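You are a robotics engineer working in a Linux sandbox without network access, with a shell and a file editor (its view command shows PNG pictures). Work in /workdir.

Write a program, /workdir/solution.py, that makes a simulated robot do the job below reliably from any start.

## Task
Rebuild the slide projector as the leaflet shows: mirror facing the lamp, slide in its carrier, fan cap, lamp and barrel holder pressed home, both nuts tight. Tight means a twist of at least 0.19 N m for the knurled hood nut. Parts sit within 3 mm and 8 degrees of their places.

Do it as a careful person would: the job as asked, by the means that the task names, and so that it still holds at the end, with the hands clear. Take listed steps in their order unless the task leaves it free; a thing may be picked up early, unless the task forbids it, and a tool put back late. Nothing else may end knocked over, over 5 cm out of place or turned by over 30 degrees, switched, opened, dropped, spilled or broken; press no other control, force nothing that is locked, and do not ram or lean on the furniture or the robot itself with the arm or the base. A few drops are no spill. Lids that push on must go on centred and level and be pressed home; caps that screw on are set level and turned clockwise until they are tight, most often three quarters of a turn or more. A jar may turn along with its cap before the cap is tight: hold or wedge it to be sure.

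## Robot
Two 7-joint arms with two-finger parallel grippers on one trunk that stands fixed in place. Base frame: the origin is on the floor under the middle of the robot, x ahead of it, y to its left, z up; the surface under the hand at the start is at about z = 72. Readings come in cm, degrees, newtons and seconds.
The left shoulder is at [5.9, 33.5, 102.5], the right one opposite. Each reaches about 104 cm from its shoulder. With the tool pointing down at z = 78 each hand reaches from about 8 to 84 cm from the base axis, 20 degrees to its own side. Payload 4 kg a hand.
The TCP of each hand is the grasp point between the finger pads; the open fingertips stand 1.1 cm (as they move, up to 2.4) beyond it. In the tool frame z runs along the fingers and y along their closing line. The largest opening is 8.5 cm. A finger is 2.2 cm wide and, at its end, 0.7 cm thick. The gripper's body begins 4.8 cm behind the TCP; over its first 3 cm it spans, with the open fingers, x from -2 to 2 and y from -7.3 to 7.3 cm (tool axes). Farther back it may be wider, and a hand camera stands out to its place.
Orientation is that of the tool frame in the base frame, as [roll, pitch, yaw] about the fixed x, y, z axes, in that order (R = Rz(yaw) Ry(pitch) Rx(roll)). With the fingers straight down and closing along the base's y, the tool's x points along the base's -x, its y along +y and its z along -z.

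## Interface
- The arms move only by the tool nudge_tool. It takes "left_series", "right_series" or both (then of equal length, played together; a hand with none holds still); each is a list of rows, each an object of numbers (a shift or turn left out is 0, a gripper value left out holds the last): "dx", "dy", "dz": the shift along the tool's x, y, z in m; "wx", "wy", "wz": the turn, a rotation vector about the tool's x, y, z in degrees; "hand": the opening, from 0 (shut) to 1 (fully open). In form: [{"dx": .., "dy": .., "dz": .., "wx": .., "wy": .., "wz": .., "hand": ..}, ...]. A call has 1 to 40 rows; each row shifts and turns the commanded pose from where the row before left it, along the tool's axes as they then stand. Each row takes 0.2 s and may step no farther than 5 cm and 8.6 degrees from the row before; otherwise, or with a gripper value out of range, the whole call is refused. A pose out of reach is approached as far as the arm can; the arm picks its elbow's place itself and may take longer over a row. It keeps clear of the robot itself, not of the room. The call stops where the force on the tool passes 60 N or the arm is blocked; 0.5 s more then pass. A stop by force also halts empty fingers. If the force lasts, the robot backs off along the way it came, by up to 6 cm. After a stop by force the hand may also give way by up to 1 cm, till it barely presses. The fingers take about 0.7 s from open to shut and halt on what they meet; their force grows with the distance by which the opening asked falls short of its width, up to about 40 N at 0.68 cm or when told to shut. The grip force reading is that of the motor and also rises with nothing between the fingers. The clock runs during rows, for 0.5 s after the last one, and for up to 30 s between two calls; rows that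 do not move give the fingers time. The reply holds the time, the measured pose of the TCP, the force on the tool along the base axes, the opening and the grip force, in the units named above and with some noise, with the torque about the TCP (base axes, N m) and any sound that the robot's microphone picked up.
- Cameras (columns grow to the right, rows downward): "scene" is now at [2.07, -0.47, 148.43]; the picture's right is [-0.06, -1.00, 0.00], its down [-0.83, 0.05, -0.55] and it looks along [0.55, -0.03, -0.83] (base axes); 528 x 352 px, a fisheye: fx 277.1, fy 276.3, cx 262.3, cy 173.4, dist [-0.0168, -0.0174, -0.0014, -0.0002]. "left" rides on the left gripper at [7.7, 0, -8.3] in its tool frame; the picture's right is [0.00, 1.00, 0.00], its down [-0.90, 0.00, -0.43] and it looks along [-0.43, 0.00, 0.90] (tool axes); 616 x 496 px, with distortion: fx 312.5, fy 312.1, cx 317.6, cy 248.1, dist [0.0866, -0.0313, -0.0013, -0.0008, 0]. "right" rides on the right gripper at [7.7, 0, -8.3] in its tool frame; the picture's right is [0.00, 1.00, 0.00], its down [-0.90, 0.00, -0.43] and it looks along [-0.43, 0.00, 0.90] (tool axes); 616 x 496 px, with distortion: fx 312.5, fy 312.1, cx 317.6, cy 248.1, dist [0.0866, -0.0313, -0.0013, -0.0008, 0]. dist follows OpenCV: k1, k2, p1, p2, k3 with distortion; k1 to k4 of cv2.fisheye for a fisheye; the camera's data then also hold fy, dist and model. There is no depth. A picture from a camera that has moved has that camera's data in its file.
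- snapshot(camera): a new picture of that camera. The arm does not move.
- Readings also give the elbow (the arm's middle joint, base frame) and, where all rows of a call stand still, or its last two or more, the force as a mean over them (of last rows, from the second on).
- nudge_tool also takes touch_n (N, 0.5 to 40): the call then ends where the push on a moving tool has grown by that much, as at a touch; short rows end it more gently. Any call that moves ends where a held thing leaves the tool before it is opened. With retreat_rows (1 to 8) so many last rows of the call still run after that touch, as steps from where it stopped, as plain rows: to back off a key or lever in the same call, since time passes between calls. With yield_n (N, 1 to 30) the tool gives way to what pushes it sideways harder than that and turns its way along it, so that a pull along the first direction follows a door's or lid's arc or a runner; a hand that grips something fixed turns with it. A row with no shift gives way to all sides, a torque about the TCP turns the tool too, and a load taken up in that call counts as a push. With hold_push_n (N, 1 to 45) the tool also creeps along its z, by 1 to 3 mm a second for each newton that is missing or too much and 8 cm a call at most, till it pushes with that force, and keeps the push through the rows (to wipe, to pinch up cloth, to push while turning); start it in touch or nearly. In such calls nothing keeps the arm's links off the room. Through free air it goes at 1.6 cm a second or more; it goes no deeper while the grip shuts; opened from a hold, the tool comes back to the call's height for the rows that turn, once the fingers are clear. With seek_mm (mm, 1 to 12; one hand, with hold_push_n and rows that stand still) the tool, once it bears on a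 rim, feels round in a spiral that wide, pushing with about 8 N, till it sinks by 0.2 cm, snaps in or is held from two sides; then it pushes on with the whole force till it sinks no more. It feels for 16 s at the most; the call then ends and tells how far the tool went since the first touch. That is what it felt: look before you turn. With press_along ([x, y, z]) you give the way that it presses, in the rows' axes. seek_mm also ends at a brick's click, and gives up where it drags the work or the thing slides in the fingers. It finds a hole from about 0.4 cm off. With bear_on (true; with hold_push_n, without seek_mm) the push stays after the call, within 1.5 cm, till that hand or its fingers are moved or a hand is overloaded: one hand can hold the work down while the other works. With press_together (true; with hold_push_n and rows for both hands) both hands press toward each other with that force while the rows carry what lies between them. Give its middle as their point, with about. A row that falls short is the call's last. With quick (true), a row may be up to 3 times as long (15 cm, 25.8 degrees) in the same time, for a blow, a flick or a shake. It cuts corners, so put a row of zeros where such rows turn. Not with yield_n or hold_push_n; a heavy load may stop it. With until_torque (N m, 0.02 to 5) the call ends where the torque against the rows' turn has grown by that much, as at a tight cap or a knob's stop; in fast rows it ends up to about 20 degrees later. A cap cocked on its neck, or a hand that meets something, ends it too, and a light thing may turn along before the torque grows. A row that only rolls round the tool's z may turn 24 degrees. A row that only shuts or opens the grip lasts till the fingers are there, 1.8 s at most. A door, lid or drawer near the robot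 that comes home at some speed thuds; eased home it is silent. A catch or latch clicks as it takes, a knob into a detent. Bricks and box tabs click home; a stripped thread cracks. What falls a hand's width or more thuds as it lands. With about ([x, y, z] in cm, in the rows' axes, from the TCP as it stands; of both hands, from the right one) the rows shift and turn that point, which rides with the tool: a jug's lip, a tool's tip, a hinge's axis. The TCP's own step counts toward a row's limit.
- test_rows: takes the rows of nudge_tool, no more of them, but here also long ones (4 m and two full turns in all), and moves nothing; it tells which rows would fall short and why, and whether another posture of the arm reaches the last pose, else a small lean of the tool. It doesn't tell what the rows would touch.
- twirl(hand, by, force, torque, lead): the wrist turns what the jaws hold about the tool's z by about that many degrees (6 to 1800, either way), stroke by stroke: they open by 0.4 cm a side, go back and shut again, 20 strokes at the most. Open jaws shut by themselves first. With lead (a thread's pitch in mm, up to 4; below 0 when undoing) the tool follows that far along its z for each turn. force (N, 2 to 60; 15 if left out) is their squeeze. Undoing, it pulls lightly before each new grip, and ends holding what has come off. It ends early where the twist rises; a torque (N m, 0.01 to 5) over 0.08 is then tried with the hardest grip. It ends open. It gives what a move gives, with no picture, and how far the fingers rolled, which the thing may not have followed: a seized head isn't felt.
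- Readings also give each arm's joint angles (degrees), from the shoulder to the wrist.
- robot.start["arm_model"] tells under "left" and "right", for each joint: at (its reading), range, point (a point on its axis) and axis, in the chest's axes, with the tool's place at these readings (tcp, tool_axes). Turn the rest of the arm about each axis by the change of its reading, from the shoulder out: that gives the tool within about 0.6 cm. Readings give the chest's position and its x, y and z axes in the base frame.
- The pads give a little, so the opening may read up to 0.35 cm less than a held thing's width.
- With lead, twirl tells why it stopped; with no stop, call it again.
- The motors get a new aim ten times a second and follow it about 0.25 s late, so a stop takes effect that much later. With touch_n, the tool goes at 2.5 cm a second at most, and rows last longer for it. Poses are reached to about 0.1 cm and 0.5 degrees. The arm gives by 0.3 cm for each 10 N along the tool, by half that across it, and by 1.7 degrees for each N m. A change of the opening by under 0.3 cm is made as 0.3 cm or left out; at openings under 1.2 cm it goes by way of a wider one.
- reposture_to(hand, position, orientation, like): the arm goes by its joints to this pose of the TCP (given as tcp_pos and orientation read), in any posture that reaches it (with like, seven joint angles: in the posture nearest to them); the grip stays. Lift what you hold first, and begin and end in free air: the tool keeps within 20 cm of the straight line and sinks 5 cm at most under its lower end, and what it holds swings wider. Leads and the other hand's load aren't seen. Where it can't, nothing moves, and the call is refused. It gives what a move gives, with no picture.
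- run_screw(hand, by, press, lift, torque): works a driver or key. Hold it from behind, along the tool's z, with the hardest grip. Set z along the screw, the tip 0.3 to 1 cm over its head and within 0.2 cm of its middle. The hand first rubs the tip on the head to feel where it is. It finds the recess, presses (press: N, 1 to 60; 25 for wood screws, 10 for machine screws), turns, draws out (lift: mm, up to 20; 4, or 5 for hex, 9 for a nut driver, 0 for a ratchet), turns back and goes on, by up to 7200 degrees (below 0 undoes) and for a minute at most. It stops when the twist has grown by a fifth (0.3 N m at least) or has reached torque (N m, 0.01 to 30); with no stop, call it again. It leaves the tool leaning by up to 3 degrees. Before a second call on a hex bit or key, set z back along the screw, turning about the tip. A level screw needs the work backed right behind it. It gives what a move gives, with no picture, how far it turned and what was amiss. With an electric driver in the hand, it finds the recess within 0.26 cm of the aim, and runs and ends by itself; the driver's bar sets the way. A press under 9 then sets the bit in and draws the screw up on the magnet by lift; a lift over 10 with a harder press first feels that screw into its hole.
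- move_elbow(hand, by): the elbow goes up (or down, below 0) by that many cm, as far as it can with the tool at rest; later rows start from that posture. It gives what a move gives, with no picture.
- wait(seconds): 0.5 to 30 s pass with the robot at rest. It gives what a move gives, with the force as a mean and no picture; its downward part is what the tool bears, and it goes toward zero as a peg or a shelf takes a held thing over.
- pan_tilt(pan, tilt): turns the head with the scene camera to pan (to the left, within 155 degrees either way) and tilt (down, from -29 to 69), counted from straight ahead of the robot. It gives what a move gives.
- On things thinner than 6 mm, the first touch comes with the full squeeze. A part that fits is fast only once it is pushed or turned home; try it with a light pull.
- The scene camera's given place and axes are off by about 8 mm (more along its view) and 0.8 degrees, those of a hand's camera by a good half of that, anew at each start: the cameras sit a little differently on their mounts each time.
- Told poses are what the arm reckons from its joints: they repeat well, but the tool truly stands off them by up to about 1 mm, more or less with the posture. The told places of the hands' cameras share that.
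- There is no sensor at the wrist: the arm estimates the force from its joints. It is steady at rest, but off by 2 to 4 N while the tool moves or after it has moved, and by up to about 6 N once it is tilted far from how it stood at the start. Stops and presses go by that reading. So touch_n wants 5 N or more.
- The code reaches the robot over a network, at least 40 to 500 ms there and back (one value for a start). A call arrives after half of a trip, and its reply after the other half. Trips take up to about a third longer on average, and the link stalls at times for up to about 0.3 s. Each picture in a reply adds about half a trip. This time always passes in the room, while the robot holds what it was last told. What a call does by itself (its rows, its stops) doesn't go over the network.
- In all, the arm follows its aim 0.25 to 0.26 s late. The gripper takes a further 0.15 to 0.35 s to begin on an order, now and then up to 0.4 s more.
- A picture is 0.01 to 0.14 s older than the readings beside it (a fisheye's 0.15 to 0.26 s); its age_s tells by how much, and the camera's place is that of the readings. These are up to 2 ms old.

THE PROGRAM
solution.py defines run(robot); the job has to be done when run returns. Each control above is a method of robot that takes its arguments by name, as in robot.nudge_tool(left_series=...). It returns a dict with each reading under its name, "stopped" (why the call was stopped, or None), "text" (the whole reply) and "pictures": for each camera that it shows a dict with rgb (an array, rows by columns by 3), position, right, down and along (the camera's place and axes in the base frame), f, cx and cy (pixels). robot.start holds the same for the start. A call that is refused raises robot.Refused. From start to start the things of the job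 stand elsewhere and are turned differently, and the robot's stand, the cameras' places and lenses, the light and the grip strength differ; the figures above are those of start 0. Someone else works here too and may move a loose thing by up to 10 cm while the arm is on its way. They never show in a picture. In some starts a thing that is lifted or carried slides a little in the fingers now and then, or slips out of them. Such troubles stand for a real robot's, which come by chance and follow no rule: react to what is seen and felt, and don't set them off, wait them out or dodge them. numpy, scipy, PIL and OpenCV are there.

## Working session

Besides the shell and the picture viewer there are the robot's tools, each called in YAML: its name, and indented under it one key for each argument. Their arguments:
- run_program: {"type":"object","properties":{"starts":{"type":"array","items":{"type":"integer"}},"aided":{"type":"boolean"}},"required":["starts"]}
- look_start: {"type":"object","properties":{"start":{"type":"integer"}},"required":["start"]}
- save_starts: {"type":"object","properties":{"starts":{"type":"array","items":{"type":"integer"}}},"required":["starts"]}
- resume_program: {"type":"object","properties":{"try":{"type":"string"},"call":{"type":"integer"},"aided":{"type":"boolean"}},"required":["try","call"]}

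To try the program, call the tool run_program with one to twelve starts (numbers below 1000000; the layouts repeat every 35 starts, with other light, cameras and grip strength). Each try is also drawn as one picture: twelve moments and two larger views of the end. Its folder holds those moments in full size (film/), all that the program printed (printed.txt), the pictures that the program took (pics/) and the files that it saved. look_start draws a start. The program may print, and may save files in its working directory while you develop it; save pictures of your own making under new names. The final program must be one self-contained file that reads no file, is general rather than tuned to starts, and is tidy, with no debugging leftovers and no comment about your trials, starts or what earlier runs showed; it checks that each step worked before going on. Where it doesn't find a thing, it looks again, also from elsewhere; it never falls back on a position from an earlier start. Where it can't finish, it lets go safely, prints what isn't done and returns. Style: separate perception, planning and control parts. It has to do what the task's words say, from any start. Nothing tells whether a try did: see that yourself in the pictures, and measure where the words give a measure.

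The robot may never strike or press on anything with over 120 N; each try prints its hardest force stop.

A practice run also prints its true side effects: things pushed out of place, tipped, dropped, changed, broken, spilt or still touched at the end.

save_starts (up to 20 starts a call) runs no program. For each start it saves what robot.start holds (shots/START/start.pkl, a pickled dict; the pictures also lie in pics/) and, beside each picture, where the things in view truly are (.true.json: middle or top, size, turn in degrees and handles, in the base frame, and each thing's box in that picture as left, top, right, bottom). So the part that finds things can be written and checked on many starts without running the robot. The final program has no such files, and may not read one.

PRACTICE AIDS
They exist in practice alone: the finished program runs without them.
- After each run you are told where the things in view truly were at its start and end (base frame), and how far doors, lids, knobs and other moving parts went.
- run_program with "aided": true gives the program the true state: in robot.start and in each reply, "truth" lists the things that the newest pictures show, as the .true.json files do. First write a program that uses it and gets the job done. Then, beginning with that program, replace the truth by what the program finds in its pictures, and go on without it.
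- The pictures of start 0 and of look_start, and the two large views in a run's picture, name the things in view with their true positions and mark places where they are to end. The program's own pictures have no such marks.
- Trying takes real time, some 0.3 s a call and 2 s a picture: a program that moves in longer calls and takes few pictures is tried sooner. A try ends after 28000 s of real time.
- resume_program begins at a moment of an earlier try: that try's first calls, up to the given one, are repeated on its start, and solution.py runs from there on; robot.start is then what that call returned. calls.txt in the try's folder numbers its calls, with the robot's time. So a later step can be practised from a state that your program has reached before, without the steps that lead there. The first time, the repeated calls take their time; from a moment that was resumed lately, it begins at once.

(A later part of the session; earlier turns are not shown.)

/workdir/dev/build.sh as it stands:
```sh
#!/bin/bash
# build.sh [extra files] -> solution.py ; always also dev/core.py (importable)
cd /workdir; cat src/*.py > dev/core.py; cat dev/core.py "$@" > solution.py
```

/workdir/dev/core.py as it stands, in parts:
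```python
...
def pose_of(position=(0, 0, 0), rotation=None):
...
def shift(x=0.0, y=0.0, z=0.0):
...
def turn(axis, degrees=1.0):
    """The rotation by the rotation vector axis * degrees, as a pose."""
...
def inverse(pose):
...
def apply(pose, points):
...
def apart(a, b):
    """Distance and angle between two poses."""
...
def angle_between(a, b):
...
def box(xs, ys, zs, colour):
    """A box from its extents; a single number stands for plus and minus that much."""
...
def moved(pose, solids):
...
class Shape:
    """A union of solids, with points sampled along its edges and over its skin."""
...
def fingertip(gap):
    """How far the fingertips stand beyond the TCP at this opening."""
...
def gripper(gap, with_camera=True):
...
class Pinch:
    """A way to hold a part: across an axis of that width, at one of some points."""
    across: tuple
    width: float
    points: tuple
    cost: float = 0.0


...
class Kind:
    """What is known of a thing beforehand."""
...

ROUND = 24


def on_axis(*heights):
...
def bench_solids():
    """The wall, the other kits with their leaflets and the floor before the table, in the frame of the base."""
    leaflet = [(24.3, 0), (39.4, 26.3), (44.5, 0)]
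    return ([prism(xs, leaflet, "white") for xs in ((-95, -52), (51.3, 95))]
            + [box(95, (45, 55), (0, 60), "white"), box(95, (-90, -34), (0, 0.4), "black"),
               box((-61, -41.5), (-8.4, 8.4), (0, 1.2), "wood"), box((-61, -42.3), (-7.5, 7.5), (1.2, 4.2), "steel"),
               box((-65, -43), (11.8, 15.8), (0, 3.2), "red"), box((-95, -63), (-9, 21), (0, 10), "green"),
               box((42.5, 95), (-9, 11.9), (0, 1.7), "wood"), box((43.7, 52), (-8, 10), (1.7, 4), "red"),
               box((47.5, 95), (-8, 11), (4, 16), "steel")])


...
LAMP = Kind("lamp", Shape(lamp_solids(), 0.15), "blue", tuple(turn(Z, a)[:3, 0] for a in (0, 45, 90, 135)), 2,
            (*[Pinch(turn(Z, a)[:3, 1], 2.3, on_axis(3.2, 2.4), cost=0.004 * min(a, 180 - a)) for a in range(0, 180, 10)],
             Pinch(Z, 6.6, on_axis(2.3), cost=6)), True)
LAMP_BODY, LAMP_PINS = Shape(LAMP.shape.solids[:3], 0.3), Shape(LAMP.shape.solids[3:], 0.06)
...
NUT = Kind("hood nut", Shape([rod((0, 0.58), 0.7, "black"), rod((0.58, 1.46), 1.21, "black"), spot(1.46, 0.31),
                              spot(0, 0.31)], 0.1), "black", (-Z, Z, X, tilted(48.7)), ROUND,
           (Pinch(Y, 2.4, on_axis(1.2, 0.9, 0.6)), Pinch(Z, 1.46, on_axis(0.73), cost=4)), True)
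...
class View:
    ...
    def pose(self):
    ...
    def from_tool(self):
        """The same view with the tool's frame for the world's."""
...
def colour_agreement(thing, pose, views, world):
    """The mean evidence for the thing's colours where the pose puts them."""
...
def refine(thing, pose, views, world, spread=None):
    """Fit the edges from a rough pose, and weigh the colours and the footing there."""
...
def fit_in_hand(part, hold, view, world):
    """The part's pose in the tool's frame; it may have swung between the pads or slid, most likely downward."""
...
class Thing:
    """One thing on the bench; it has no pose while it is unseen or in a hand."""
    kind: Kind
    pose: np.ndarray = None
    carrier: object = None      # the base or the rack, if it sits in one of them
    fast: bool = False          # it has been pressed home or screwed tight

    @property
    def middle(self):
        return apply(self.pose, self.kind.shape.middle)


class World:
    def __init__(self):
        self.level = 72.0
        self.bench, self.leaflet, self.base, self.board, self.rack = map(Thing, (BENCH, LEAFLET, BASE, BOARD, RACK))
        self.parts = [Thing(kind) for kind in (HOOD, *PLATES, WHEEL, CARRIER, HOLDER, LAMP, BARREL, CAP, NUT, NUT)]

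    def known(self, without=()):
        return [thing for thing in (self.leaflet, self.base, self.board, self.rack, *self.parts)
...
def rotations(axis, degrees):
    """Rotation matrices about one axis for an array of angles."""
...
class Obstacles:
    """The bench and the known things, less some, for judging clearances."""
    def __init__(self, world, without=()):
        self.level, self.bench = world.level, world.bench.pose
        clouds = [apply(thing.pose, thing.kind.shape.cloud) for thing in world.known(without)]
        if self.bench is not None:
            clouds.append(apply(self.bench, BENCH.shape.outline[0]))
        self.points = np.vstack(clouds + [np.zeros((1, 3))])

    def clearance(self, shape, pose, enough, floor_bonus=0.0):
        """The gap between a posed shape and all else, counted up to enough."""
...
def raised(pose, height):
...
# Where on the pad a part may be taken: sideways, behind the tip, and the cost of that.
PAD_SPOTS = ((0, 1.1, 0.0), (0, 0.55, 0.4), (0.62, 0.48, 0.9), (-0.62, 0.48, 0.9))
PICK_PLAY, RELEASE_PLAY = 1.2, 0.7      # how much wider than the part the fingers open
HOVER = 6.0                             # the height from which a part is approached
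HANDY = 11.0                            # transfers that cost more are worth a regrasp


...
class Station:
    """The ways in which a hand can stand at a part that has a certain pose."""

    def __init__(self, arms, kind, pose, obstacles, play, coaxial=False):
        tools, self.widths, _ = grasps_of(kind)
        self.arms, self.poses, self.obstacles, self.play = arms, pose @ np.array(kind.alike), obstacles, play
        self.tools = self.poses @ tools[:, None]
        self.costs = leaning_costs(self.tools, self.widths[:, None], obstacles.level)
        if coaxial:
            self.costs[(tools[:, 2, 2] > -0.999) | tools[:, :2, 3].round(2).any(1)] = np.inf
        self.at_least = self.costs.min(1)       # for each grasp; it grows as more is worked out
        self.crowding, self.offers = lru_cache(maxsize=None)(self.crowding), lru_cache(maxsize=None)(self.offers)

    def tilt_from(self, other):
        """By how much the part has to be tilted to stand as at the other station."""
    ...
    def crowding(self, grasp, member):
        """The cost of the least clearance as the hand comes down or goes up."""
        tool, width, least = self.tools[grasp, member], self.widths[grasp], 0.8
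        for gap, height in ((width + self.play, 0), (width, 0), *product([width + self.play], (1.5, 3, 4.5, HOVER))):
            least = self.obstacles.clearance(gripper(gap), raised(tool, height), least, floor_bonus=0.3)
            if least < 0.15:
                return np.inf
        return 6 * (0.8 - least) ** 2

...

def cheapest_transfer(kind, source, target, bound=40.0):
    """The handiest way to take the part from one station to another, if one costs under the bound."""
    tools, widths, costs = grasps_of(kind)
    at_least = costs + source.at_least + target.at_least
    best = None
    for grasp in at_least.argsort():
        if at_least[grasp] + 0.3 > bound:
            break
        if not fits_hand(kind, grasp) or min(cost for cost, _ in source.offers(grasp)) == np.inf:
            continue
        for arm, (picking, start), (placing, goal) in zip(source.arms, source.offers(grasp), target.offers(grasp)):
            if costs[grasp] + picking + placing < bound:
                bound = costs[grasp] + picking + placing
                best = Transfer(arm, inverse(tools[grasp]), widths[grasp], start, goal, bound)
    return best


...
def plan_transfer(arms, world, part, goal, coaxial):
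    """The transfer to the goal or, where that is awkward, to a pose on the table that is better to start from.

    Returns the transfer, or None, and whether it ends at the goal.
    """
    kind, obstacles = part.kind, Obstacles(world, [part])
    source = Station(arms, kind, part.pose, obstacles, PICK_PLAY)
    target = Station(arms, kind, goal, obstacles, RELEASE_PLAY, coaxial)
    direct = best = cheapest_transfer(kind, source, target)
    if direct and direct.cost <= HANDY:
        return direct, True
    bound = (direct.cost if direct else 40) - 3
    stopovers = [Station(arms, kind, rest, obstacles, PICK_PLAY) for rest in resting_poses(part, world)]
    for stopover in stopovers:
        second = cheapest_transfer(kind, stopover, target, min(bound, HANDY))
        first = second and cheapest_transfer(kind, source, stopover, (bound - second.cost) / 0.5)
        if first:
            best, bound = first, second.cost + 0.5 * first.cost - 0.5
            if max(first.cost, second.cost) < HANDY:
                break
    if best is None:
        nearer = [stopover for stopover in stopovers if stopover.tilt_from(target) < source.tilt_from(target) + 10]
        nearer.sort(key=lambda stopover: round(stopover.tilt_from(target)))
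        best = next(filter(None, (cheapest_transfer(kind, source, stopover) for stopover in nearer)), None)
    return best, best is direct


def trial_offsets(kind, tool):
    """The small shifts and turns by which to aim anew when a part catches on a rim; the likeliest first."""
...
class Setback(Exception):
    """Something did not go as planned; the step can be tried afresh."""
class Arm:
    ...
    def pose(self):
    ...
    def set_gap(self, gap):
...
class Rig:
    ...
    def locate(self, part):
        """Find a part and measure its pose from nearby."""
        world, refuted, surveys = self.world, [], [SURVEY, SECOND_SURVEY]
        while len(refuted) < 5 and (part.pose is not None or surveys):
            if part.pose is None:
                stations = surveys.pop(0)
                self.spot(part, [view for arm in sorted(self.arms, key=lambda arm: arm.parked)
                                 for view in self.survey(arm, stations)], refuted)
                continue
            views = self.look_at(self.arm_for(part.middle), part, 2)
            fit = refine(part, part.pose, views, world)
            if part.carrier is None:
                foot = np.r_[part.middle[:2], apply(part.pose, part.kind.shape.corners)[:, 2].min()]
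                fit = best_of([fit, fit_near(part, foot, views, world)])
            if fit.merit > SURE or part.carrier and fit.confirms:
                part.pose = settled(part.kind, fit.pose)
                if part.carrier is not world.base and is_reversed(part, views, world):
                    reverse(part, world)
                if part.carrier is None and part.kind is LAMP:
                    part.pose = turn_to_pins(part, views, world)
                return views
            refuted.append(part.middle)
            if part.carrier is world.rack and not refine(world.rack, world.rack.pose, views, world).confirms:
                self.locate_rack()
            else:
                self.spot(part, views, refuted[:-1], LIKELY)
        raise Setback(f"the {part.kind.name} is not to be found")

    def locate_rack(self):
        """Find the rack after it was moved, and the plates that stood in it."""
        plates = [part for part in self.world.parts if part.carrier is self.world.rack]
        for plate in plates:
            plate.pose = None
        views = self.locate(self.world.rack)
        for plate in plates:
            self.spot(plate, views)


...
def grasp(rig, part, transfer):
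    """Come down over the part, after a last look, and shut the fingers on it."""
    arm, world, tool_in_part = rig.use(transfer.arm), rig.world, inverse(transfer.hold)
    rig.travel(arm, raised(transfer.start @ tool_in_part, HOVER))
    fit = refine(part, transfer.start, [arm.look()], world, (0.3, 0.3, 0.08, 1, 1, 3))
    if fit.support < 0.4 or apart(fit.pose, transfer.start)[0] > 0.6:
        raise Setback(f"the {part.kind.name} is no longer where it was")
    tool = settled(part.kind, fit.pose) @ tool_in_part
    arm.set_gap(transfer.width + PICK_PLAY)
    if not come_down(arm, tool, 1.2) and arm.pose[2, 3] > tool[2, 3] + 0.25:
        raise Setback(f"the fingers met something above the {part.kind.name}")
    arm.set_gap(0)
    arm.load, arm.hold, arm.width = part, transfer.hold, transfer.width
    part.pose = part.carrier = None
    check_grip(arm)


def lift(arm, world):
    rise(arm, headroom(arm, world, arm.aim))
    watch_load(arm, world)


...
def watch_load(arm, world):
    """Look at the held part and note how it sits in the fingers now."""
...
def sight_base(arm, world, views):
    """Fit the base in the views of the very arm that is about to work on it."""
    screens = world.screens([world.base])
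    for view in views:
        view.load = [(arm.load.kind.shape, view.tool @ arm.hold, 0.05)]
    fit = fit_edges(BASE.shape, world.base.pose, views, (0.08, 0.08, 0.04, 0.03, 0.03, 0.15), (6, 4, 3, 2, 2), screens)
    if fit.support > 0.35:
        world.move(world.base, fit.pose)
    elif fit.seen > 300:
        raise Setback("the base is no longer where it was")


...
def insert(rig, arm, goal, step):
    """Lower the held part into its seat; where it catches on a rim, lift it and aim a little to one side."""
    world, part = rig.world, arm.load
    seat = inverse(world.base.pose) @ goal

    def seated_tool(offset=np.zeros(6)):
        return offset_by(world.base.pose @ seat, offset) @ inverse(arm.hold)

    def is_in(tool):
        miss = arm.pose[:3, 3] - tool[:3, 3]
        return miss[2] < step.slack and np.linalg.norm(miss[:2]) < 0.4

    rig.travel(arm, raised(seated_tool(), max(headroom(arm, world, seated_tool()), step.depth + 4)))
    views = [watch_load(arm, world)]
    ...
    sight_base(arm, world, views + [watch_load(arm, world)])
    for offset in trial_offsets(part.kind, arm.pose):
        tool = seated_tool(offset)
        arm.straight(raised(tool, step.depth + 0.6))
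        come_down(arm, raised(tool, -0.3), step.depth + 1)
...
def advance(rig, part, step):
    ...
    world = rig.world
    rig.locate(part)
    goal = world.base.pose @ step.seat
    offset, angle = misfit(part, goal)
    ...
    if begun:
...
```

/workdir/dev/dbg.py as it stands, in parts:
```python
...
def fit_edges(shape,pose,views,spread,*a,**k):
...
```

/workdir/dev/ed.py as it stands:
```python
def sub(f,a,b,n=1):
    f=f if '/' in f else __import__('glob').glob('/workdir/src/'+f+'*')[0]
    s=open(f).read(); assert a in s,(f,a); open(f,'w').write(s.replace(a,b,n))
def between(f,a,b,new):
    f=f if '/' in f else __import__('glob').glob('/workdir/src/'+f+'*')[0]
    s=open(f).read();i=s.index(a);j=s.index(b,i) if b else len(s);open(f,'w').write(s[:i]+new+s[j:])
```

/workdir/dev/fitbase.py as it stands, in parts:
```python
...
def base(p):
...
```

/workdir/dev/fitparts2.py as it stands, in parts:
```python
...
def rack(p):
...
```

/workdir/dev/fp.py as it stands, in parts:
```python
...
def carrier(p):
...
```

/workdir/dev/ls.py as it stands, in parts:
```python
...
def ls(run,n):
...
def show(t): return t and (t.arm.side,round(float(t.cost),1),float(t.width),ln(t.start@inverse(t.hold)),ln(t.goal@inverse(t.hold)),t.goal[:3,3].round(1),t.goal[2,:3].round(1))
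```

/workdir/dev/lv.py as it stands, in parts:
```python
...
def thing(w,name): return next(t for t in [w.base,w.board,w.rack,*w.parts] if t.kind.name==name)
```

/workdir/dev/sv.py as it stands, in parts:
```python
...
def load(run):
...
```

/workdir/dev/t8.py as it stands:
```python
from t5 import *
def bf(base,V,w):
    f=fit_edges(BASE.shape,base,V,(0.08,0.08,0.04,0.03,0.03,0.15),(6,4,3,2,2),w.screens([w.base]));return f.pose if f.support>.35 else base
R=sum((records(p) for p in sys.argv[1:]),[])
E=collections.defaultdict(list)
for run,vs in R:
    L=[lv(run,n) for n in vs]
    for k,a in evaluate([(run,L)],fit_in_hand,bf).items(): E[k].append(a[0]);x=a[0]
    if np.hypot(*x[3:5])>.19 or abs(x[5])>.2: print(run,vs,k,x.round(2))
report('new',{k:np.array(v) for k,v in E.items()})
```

```bash
cd /workdir/dev && cat > e.py <<'E'
from ed import *
between('40','def fit_in_hand','    # One view','''def fit_in_hand(part, hold, view, world):
    """The part's pose in the tool's frame; it may have slid between the pads, most likely downward, or swung."""
    shape, up = part.kind.shape, view.tool[2, :3] * (1, 0, 1)
    pinch, middle = shift(z=fingertip(view.gap) - 0.8), apply(hold, shape.middle)
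    swing = np.r_[np.cross(np.radians(Y), middle - pinch[:3, 3]), Y]

    def fit_from(drop, pitch):
        start = shift(*-drop * up) @ pinch @ turn(Y, pitch) @ inverse(pinch) @ hold
        ways = np.vstack([np.diag((0.3, 0.04, 0.3, 0.3, 0.2, 0.3)), 4 * np.sign(pitch) * swing])
        fit = fit_edges(shape, start, [view.from_tool()], ways, (8, 6, 4, 3, 2, 2))
        fit.colours = colour_agreement(part, view.tool @ fit.pose, [view], world)
        return fit.merit - 0.08 * apart(hold, fit.pose)[0] - 0.12 * (pitch != 0), fit

    fits = [fit_from(drop, 0) for drop in (0, 0.35, 0.7)]
    if max(fit.support for _, fit in fits) < 0.55:
        fits += [fit_from(drop, pitch) for drop, pitch in product((-0.5, 0, 0.5, 1.1), (0, -7, 7, -16, 16))]
    _, fit = max(fits, key=lambda entry: entry[0])

''')
E
python3 e.py && ./build.sh dev/dbg.py && time python3 t8.py 022 023
```

```text
022_start5 [399, 403, 406] hood nut [-0.01  0.01  0.1  -0.03 -0.2   0.04]
023_start15 [149, 153, 156] lamp [ 0.06  0.02 -0.27  0.06 -0.01 -0.27]
023_start7 [343, 348, 351] steel-framed lens [-0.02  0.09 -0.13  0.07  0.19 -0.05]
023_start8 [448, 452, 455] hood nut [ 0.05 -0.12  0.04  0.06 -0.2   0.04]
new hand lat 0.077 z 0.074 | rel lat rms 0.086 p90 0.14 max 0.21 z 0.060 max 0.27
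    whee 0.09/0.06 cap 0.08/0.04 lamp 0.07/0.09 mirr 0.08/0.07 brass 0.06/0.04 filt 0.05/0.05 steel 0.07/0.05 hood 0.09/0.07 nut 0.11/0.06 carr 0.10/0.05 slid 0.10/0.08 lens  0.08/0.06 hold 0.10/0.06
real	1m1.911s
user	1m36.913s
sys	0m0.231s
```

```bash
cd /workdir/dev && cat > t.py <<'E'
import glob,pickle,re,numpy as np,collections
for d in sorted(glob.glob('/workdir/runs/02[0-3]*')):
    fs=sorted(glob.glob(d+'/v*.pkl'),key=lambda f:int(re.findall(r'v(\d+)',f)[-1]))
    last={};held=set();out=[];first={}
    for f in fs:
        p=pickle.load(open(f,'rb'))
        for t in p['truth'] or []:
            n=t['name'];c=np.array(t['centre'])
            if 'nut' in n: continue
            if np.linalg.norm(c-p['tool'][:3,3])<9 and p['load']: held.add(n)
            first.setdefault(n,c)
            if n in last and n not in held and np.linalg.norm(c-last[n])>.35: out.append('%s %s v%s'%(n,(c-last[n]).round(1),re.findall(r'v(\d+)',f)[-1]))
            last[n]=c
    print(d.split('/')[-1],len(fs),'base',(last.get('projector base',0)-first.get('projector base',0)+np.zeros(3)).round(1),out)
E
python3 t.py
```

```text
020_start0 45 base [0. 0. 0.] ['lock cover screw [0. 5. 0.] v494']
021_start1 40 base [0. 0. 0.] ['fan cap [ 7.6 -1.1  0. ] v83']
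021_start2 47 base [0.  0.1 0. ] ['lock cover screw [0. 5. 0.] v7']
021_start3 33 base [0. 0. 0.] ['fan cap [ 3.1 -6.6  0. ] v101']
021_start4 30 base [0.  0.1 0. ] []
021_start5 40 base [0.  0.1 0. ] ['lock cover screw [0. 5. 0.] v7', 'fan wheel [6.5 0.9 0. ] v50']
021_start6 124 base [0. 0. 0.] ['lock cover screw [0. 5. 0.] v248', 'lock cover screw [ 0. -5.  0.] v251', 'lock cover screw [0. 5. 0.] v272', 'lock cover screw [ 0. -5.  0.] v311', 'lock cover screw [0. 5. 0.] v349', 'lock cover screw [ 0. -5.  0.] v394', 'lock cover screw [0. 5. 0.] v394', 'lock cover screw [ 0. -5.  0.] v397', 'lock cover screw [0. 5. 0.] v418']
021_start8 156 base [0. 0. 0.] ['lock cover screw [0. 5. 0.] v7', 'lock cover screw [ 0. -5.  0.] v254']
021_start9 22 base [0. 0. 0.] []
022_start1 158 base [0.  0.1 0. ] []
022_start10 137 base [0.  0.1 0. ] []
022_start2 184 base [0.1 0.  0. ] ['lock cover screw [0. 5. 0.] v7', 'projector lamp [ 4.5 -4.5  0. ] v147', 'lock cover screw [ 0. -5.  0.] v278', 'lock cover screw [0. 5. 0.] v354', 'lock cover screw [ 0. -5.  0.] v357', 'lock cover screw [0. 5. 0.] v357', 'lock cover screw [ 0. -5.  0.] v360', 'lock cover screw [0. 5. 0.] v360', 'lock cover screw [ 0. -5.  0.] v588', 'lock cover screw [0. 5. 0.] v588', 'lock cover screw [ 0. -5.  0.] v591', 'lock cover screw [0. 5. 0.] v606', 'lock cover screw [ 0. -5.  0.] v609', 'lock cover screw [0. 5. 0.] v651', 'lock cover screw [ 0. -5.  0.] v654']
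022_start3 61 base [0. 0. 0.] []
022_start4 249 base [0.  0.1 0. ] ['lock cover screw [0. 5. 0.] v546', 'lock cover screw [ 0. -5.  0.] v549', 'lock cover screw [0. 5. 0.] v624', 'lock cover screw [ 0. -5.  0.] v627', 'lock cover screw [0. 5. 0.] v708', 'lock cover screw [ 0. -5.  0.] v711', 'lock cover screw [0. 5. 0.] v785', 'lock cover screw [ 0. -5.  0.] v788', 'lock cover screw [0. 5. 0.] v863', 'lock cover screw [ 0. -5.  0.] v866', 'lock cover screw [0. 5. 0.] v947', 'lock cover screw [ 0. -5.  0.] v950']
022_start5 135 base [0. 0. 0.] ['lock cover screw [0. 5. 0.] v7', 'fan wheel [ 2.8 -1.3  0. ] v67', 'lock cover screw [ 0. -5.  0.] v275', 'lock cover screw [0. 5. 0.] v363']
022_start6 142 base [0. 0. 0.] ['lock cover screw [0. 5. 0.] v580']
022_start9 151 base [0. 0. 0.] ['projector lamp [-6.6 -6.6  0. ] v182', 'lock cover screw [0. 5. 0.] v413', 'lock cover screw [ 0. -5.  0.] v416', 'lock cover screw [0. 5. 0.] v416', 'lock cover screw [ 0. -5.  0.] v419', 'lock cover screw [0. 5. 0.] v419', 'lock cover screw [ 0. -5.  0.] v608']
023_start11 42 base [0. 0. 0.] ['lock cover screw [0. 5. 0.] v7']
023_start12 131 base [0. 0. 0.] []
023_start13 147 base [0. 0. 0.] []
023_start14 136 base [0. 0. 0.] ['lock cover screw [0. 5. 0.] v7', 'lock cover screw [ 0. -5.  0.] v361', 'lock cover screw [0. 5. 0.] v367', 'lock cover screw [ 0. -5.  0.] v549']
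023_start15 166 base [0.  0.1 0. ] ['lock cover screw [0. 5. 0.] v7', 'lock cover screw [ 0. -5.  0.] v303', 'lock cover screw [0. 5. 0.] v566', 'lock cover screw [ 0. -5.  0.] v579']
023_start16 131 base [0.1 0.  0. ] ['lock cover screw [ 0. -5.  0.] v7', 'lock cover screw [0. 5. 0.] v367', 'lock cover screw [ 0. -5.  0.] v370']
023_start3 171 base [0. 0. 0.] []
023_start4 158 base [0. 0. 0.] []
023_start7 157 base [0. 0. 0.] ['lock cover screw [0. 5. 0.] v192', 'lock cover screw [ 0. -5.  0.] v218', 'lock cover screw [0. 5. 0.] v366', 'lock cover screw [ 0. -5.  0.] v372']
023_start8 144 base [0. 0. 0.] ['lock cover screw [0. 5. 0.] v7', 'lock cover screw [ 0. -5.  0.] v295']
```

```bash
cd /workdir/dev && cat > e.py <<'E'
from ed import *
sub('20','''               box((42.5, 95), (-9, 11.9), (0, 1.7), "wood"), box((43.7, 52), (-8, 10), (1.7, 4), "red"),''','''               box((42.8, 95), (-8.6, 11.7), (0, 1.05), "wood"), box((44.2, 52), (-8, 10.5), (1.05, 4), "red"),''')
E
python3 e.py && ./build.sh dev/dbg.py && cat > t.py <<'E'
from ls import *
import core
for run,n in (('023_start11',136),('022_start3',242)):
    w,arms,step=ls(run,n);part=thing(w,'lamp');ob=Obstacles(w,[part]);res=[]
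    for a in range(0,180,10):
      y=turn(Z,a)[:3,1]
      if abs(part.pose[2,:3]@y)>.35: continue
      for z in rotations(y,np.arange(0,360,15))@-Z:
        if part.pose[2,:3]@z>-.3: continue
        for h,(x,depth) in product((.6,1.6,2.4,3.2,4.0),((0,1.1),(0,.55),(.62,.48),(-.62,.48),(0,.3),(.62,.3),(-.62,.3))):
            tool=part.pose@pose_of((0,0,h),np.column_stack([np.cross(y,z),y,z]))@shift(-x,0,depth-fingertip(2.3))
            r=[]
            for play in (1.2,.5):
                least=.8
                for gap,hh in ((2.3+play,0),(2.3,0),(2.3+play,1.5),(2.3+play,3)):
                    least=ob.clearance(gripper(gap),raised(tool,hh),least,.3)
                    if least<-.2: break
                r.append(least)
            res.append((*r,h,x,depth,angle_between(tool[:3,2],-Z),tool[2,1]))
    res=np.array(res);print(run,len(res))
    print(res[np.argsort(-res[:,0])[:5]].round(2));print(res[np.argsort(-res[:,1])[:8]].round(2))
E
python3 t.py
```

```text
023_start11 1260
[[ 0.37  0.37  0.6   0.62  0.3  22.47 -0.29]
 [ 0.36  0.36  1.6   0.62  0.3  34.05 -0.29]
 [ 0.33  0.33  0.6   0.62  0.3  34.05 -0.29]
 [ 0.3   0.25  2.4   0.62  0.3  30.72 -0.12]
 [ 0.28  0.28  3.2   0.62  0.3  19.8   0.23]]
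[[ 0.23  0.38  2.4   0.62  0.48 30.14  0.05]
 [ 0.23  0.38  2.4   0.62  0.3  30.14  0.05]
 [ 0.37  0.37  0.6   0.62  0.3  22.47 -0.29]
 [ 0.17  0.36  2.4   0.62  0.3  19.8   0.23]
 [ 0.36  0.36  1.6   0.62  0.3  34.05 -0.29]
 [ 0.33  0.33  0.6   0.62  0.3  34.05 -0.29]
 [ 0.23  0.3   2.4   0.62  0.3  15.3   0.05]
 [ 0.13  0.29  2.4   0.62  0.48 19.8   0.23]]
022_start3 1750
[[ 0.13  0.13  4.   -0.62  0.3   7.63 -0.01]
 [ 0.12  0.12  4.   -0.62  0.3  11.05  0.15]
 [ 0.11  0.11  3.2   0.    0.3  12.76 -0.17]
 [ 0.09  0.09  4.   -0.62  0.3  12.76 -0.17]
 [ 0.08  0.18  0.6  -0.62  0.3  11.51  0.15]]
[[ 0.08  0.18  0.6  -0.62  0.3  11.51  0.15]
 [ 0.13  0.13  4.   -0.62  0.3   7.63 -0.01]
 [ 0.12  0.12  4.   -0.62  0.3  11.05  0.15]
 [ 0.11  0.11  3.2   0.    0.3  12.76 -0.17]
 [ 0.09  0.09  4.   -0.62  0.3  12.76 -0.17]
 [-0.1   0.07  0.6  -0.62  0.3   7.46 -0.01]
 [ 0.07  0.07  3.2  -0.62  0.3  12.76 -0.17]
 [ 0.05  0.05  4.   -0.62  0.48 12.76 -0.17]]
```

```bash
cd /workdir/dev && cat > e.py <<'E'
from ed import *
sub('20','on_axis(3.2, 2.4), cost=0.004 * min(a, 180 - a)) for a in range(0, 180, 10)],','''on_axis(3.2, 2.4), cost=0.004 * min(a, 180 - a)) for a in range(0, 180, 10)],
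             *[Pinch(turn(Z, a)[:3, 1], 2.3, on_axis(1.6, 4.0, 0.6), cost=MAKESHIFT) for a in range(0, 180, 15)],''')
sub('20','''ROUND = 24
''','''ROUND = 24
MAKESHIFT = 40      # the cost of a grasp that is only good enough to get a part out of a tight spot
''')
sub('60','''PAD_SPOTS = ((0, 1.1, 0.0), (0, 0.55, 0.4), (0.62, 0.48, 0.9), (-0.62, 0.48, 0.9))
PICK_PLAY, RELEASE_PLAY = 1.2, 0.7      # how much wider than the part the fingers open
HOVER = 6.0                             # the height from which a part is approached
HANDY = 11.0                            # transfers that cost more are worth a regrasp
''','''PAD_SPOTS = ((0, 1.1, 0.0), (0, 0.55, 0.4), (0.62, 0.48, 0.9), (-0.62, 0.48, 0.9), *[(x, 0.3, MAKESHIFT) for x in (0, 0.62, -0.62)])
PICK_PLAY, RELEASE_PLAY, TIGHT_PLAY = 1.2, 0.7, 0.5     # how much wider than the part the fingers open
HOVER = 6.0             # the height from which a part is approached
HANDY = 11.0            # transfers that cost more are worth a regrasp
''')
sub('60','''    width: float
    start''','''    width: float
    play: float
    start''')
sub('60','''obstacles, play, coaxial=False):''','''obstacles, play, coaxial=False, room=0.15):''')
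sub('60','''        self.arms, self.poses, self.obstacles, self.play = arms, pose @ np.array(kind.alike), obstacles, play
''','''        self.arms, self.obstacles, self.play, self.room = arms, obstacles, play, room
        self.poses = pose @ np.array(kind.alike)
''')
sub('60','''        if coaxial:
''','''        for balked in obstacles.balked:
            over_it = np.linalg.norm(self.tools[..., :2, 3] - balked[:2, 3], axis=-1) < 1.2
            self.costs += 4 * (over_it & ((self.tools[..., :3, :3] * balked[:3, :3]).sum((-2, -1)) > 2.85))
        if coaxial:
''')
sub('60','''            if least < 0.15:
                return np.inf
        return 6 * (0.8 - least) ** 2''','''            if least < self.room:
                return np.inf
        return 6 * (0.8 - least) ** 2 + 300 * max(0.15 - least, 0)''')
sub('60','bound=40.0):','bound=MAKESHIFT):')
sub('60','widths[grasp], start, goal, bound)','widths[grasp], source.play, start, goal, bound)')
sub('60','(direct.cost if direct else 40) - 3','(direct.cost if direct else MAKESHIFT) - 3')
sub('60','''(bound - second.cost) / 0.5)''','''min((bound - second.cost) / 0.5, MAKESHIFT))''')
sub('60','''    return best, best is direct
''','''    if best is None:
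        cramped = Station(arms, kind, part.pose, obstacles, TIGHT_PLAY, room=-0.05)
        stopovers.sort(key=lambda stopover: round(stopover.tilt_from(cramped) / 30))
        best = next(filter(None, (cheapest_transfer(kind, cramped, stopover, 4 * MAKESHIFT) for stopover in stopovers)), None)
    return best, best is direct
''')
sub('55','''        self.level, self.bench = world.level, world.bench.pose
''','''        self.level, self.bench, self.balked = world.level, world.bench.pose, world.balked
''')
sub('45','''NUT, NUT)]
''','''NUT, NUT)]
        self.balked = []        # the tool's poses at setbacks; others are preferred from then on
''')
sub('45','''    fast: bool = False          # it has been pressed home or screwed tight
''','''    fast: bool = False          # it has been pressed home or screwed tight
    doubted: bool = False       # the latest look did not show it at its pose
''')
sub('80','arm.set_gap(transfer.width + PICK_PLAY)','arm.set_gap(transfer.width + transfer.play)')
sub('80','''    elif fit.seen > 300:
''','''    elif fit.seen > 300:
        world.base.doubted = True
''')
sub('80','''    for offset in trial_offsets(part.kind, arm.pose):
        tool = seated_tool(offset)
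''','''    offsets, trial = trial_offsets(part.kind, arm.pose), 0
    for _ in offsets:
        tool = seated_tool(offsets[trial])
''')
sub('80','''        watch_load(arm, world)
    raise Setback(f"the {part.kind.name} does not go in")''','''        hold = arm.hold
        watch_load(arm, world)
        trial = 0 if apart(hold, arm.hold)[0] > 0.2 else trial + 1
    raise Setback(f"the {part.kind.name} does not go in")''')
sub('80','''    world, part = rig.world, arm.load
    if part is not None and not arm.holding:''','''    world, part = rig.world, arm.load
    world.balked.append(arm.pose)
    if part is not None and not arm.holding:''')
sub('75','''            if part.carrier is world.rack and not refine(world.rack, world.rack.pose, views, world).confirms:
                self.locate_rack()
''','''            if part.carrier and refine(part.carrier, part.carrier.pose, views, world).support < 0.35:
                self.relocate(part.carrier)
''')
between('75','    def locate_rack',None,'''    def relocate(self, fixture):
        """Find the base or the rack, after it was moved, as one with the parts that sit in it."""
        seats = {part: inverse(fixture.pose) @ part.pose for part in self.world.known() if part.carrier is fixture}
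        solids = [solid for part, seat in seats.items() for solid in moved(seat, part.kind.shape.solids)]
        whole = Thing(Kind(fixture.kind.name, Shape(fixture.kind.shape.solids + solids, 0.3), fixture.kind.mark), fixture.pose)
        pose, fixture.pose = fixture.pose, None
        for part in seats:
            part.pose = None
        try:
            self.locate(whole)
            pose, fixture.doubted = whole.pose, False
        finally:
            fixture.pose = pose
            for part, seat in seats.items():
                part.pose = pose @ seat
''')
sub('90','''    rig.locate(part)
''','''    if world.base.doubted:
        rig.relocate(world.base)
    rig.locate(part)
''')
E
python3 e.py && ./build.sh dev/dbg.py && cat > t.py <<'E'
from ls import *
import core
for run,n in (('023_start11',136),('022_start3',242),('023_start12',None),('023_start8',None)):
    if n is None:
        n=int([l for l in open(f'/workdir/runs/{run}/log.txt') if '== lamp' in l][0][1:].split()[0])
    w,arms,step=ls(run,n);part=thing(w,'lamp');t=time.time()
    r=plan_transfer(arms,w,part,w.base.pose@step.seat,False);print(run,show(r[0]),r[0] and r[0].play,r[1],time.time()-t)
E
python3 t.py
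```

```text
023_start11 ('right', 5.7, 2.3, 'lean 13 cam -0.0 hd -153', 'lean 5 cam -0.0 hd 45', array([36.9,  0.4, 73.2]), array([0.7, 0.7, 0. ])) 0.5 False 27.4173903465271
022_start3 ('left', 58.4, 2.3, 'lean 13 cam -0.1 hd -108', 'lean 21 cam +0.2 hd -49', array([ 42.1, -13.1,  73.2]), array([ 0.7, -0.7, -0. ])) 0.5 False 42.287158489227295
023_start12 ('right', 1.6, 2.3, 'lean 0 cam +0.0 hd 88', 'lean 0 cam -0.0 hd 180', array([36.2,  0. , 73.2]), array([-1.,  0.,  0.])) 1.2 False 2.3704233169555664
023_start8 ('right', 0.9, 2.3, 'lean 2 cam +0.0 hd 11', 'lean 0 cam -0.0 hd 180', array([36.2,  0. , 73.2]), array([-1.,  0.,  0.])) 1.2 False 1.9463779926300049
```

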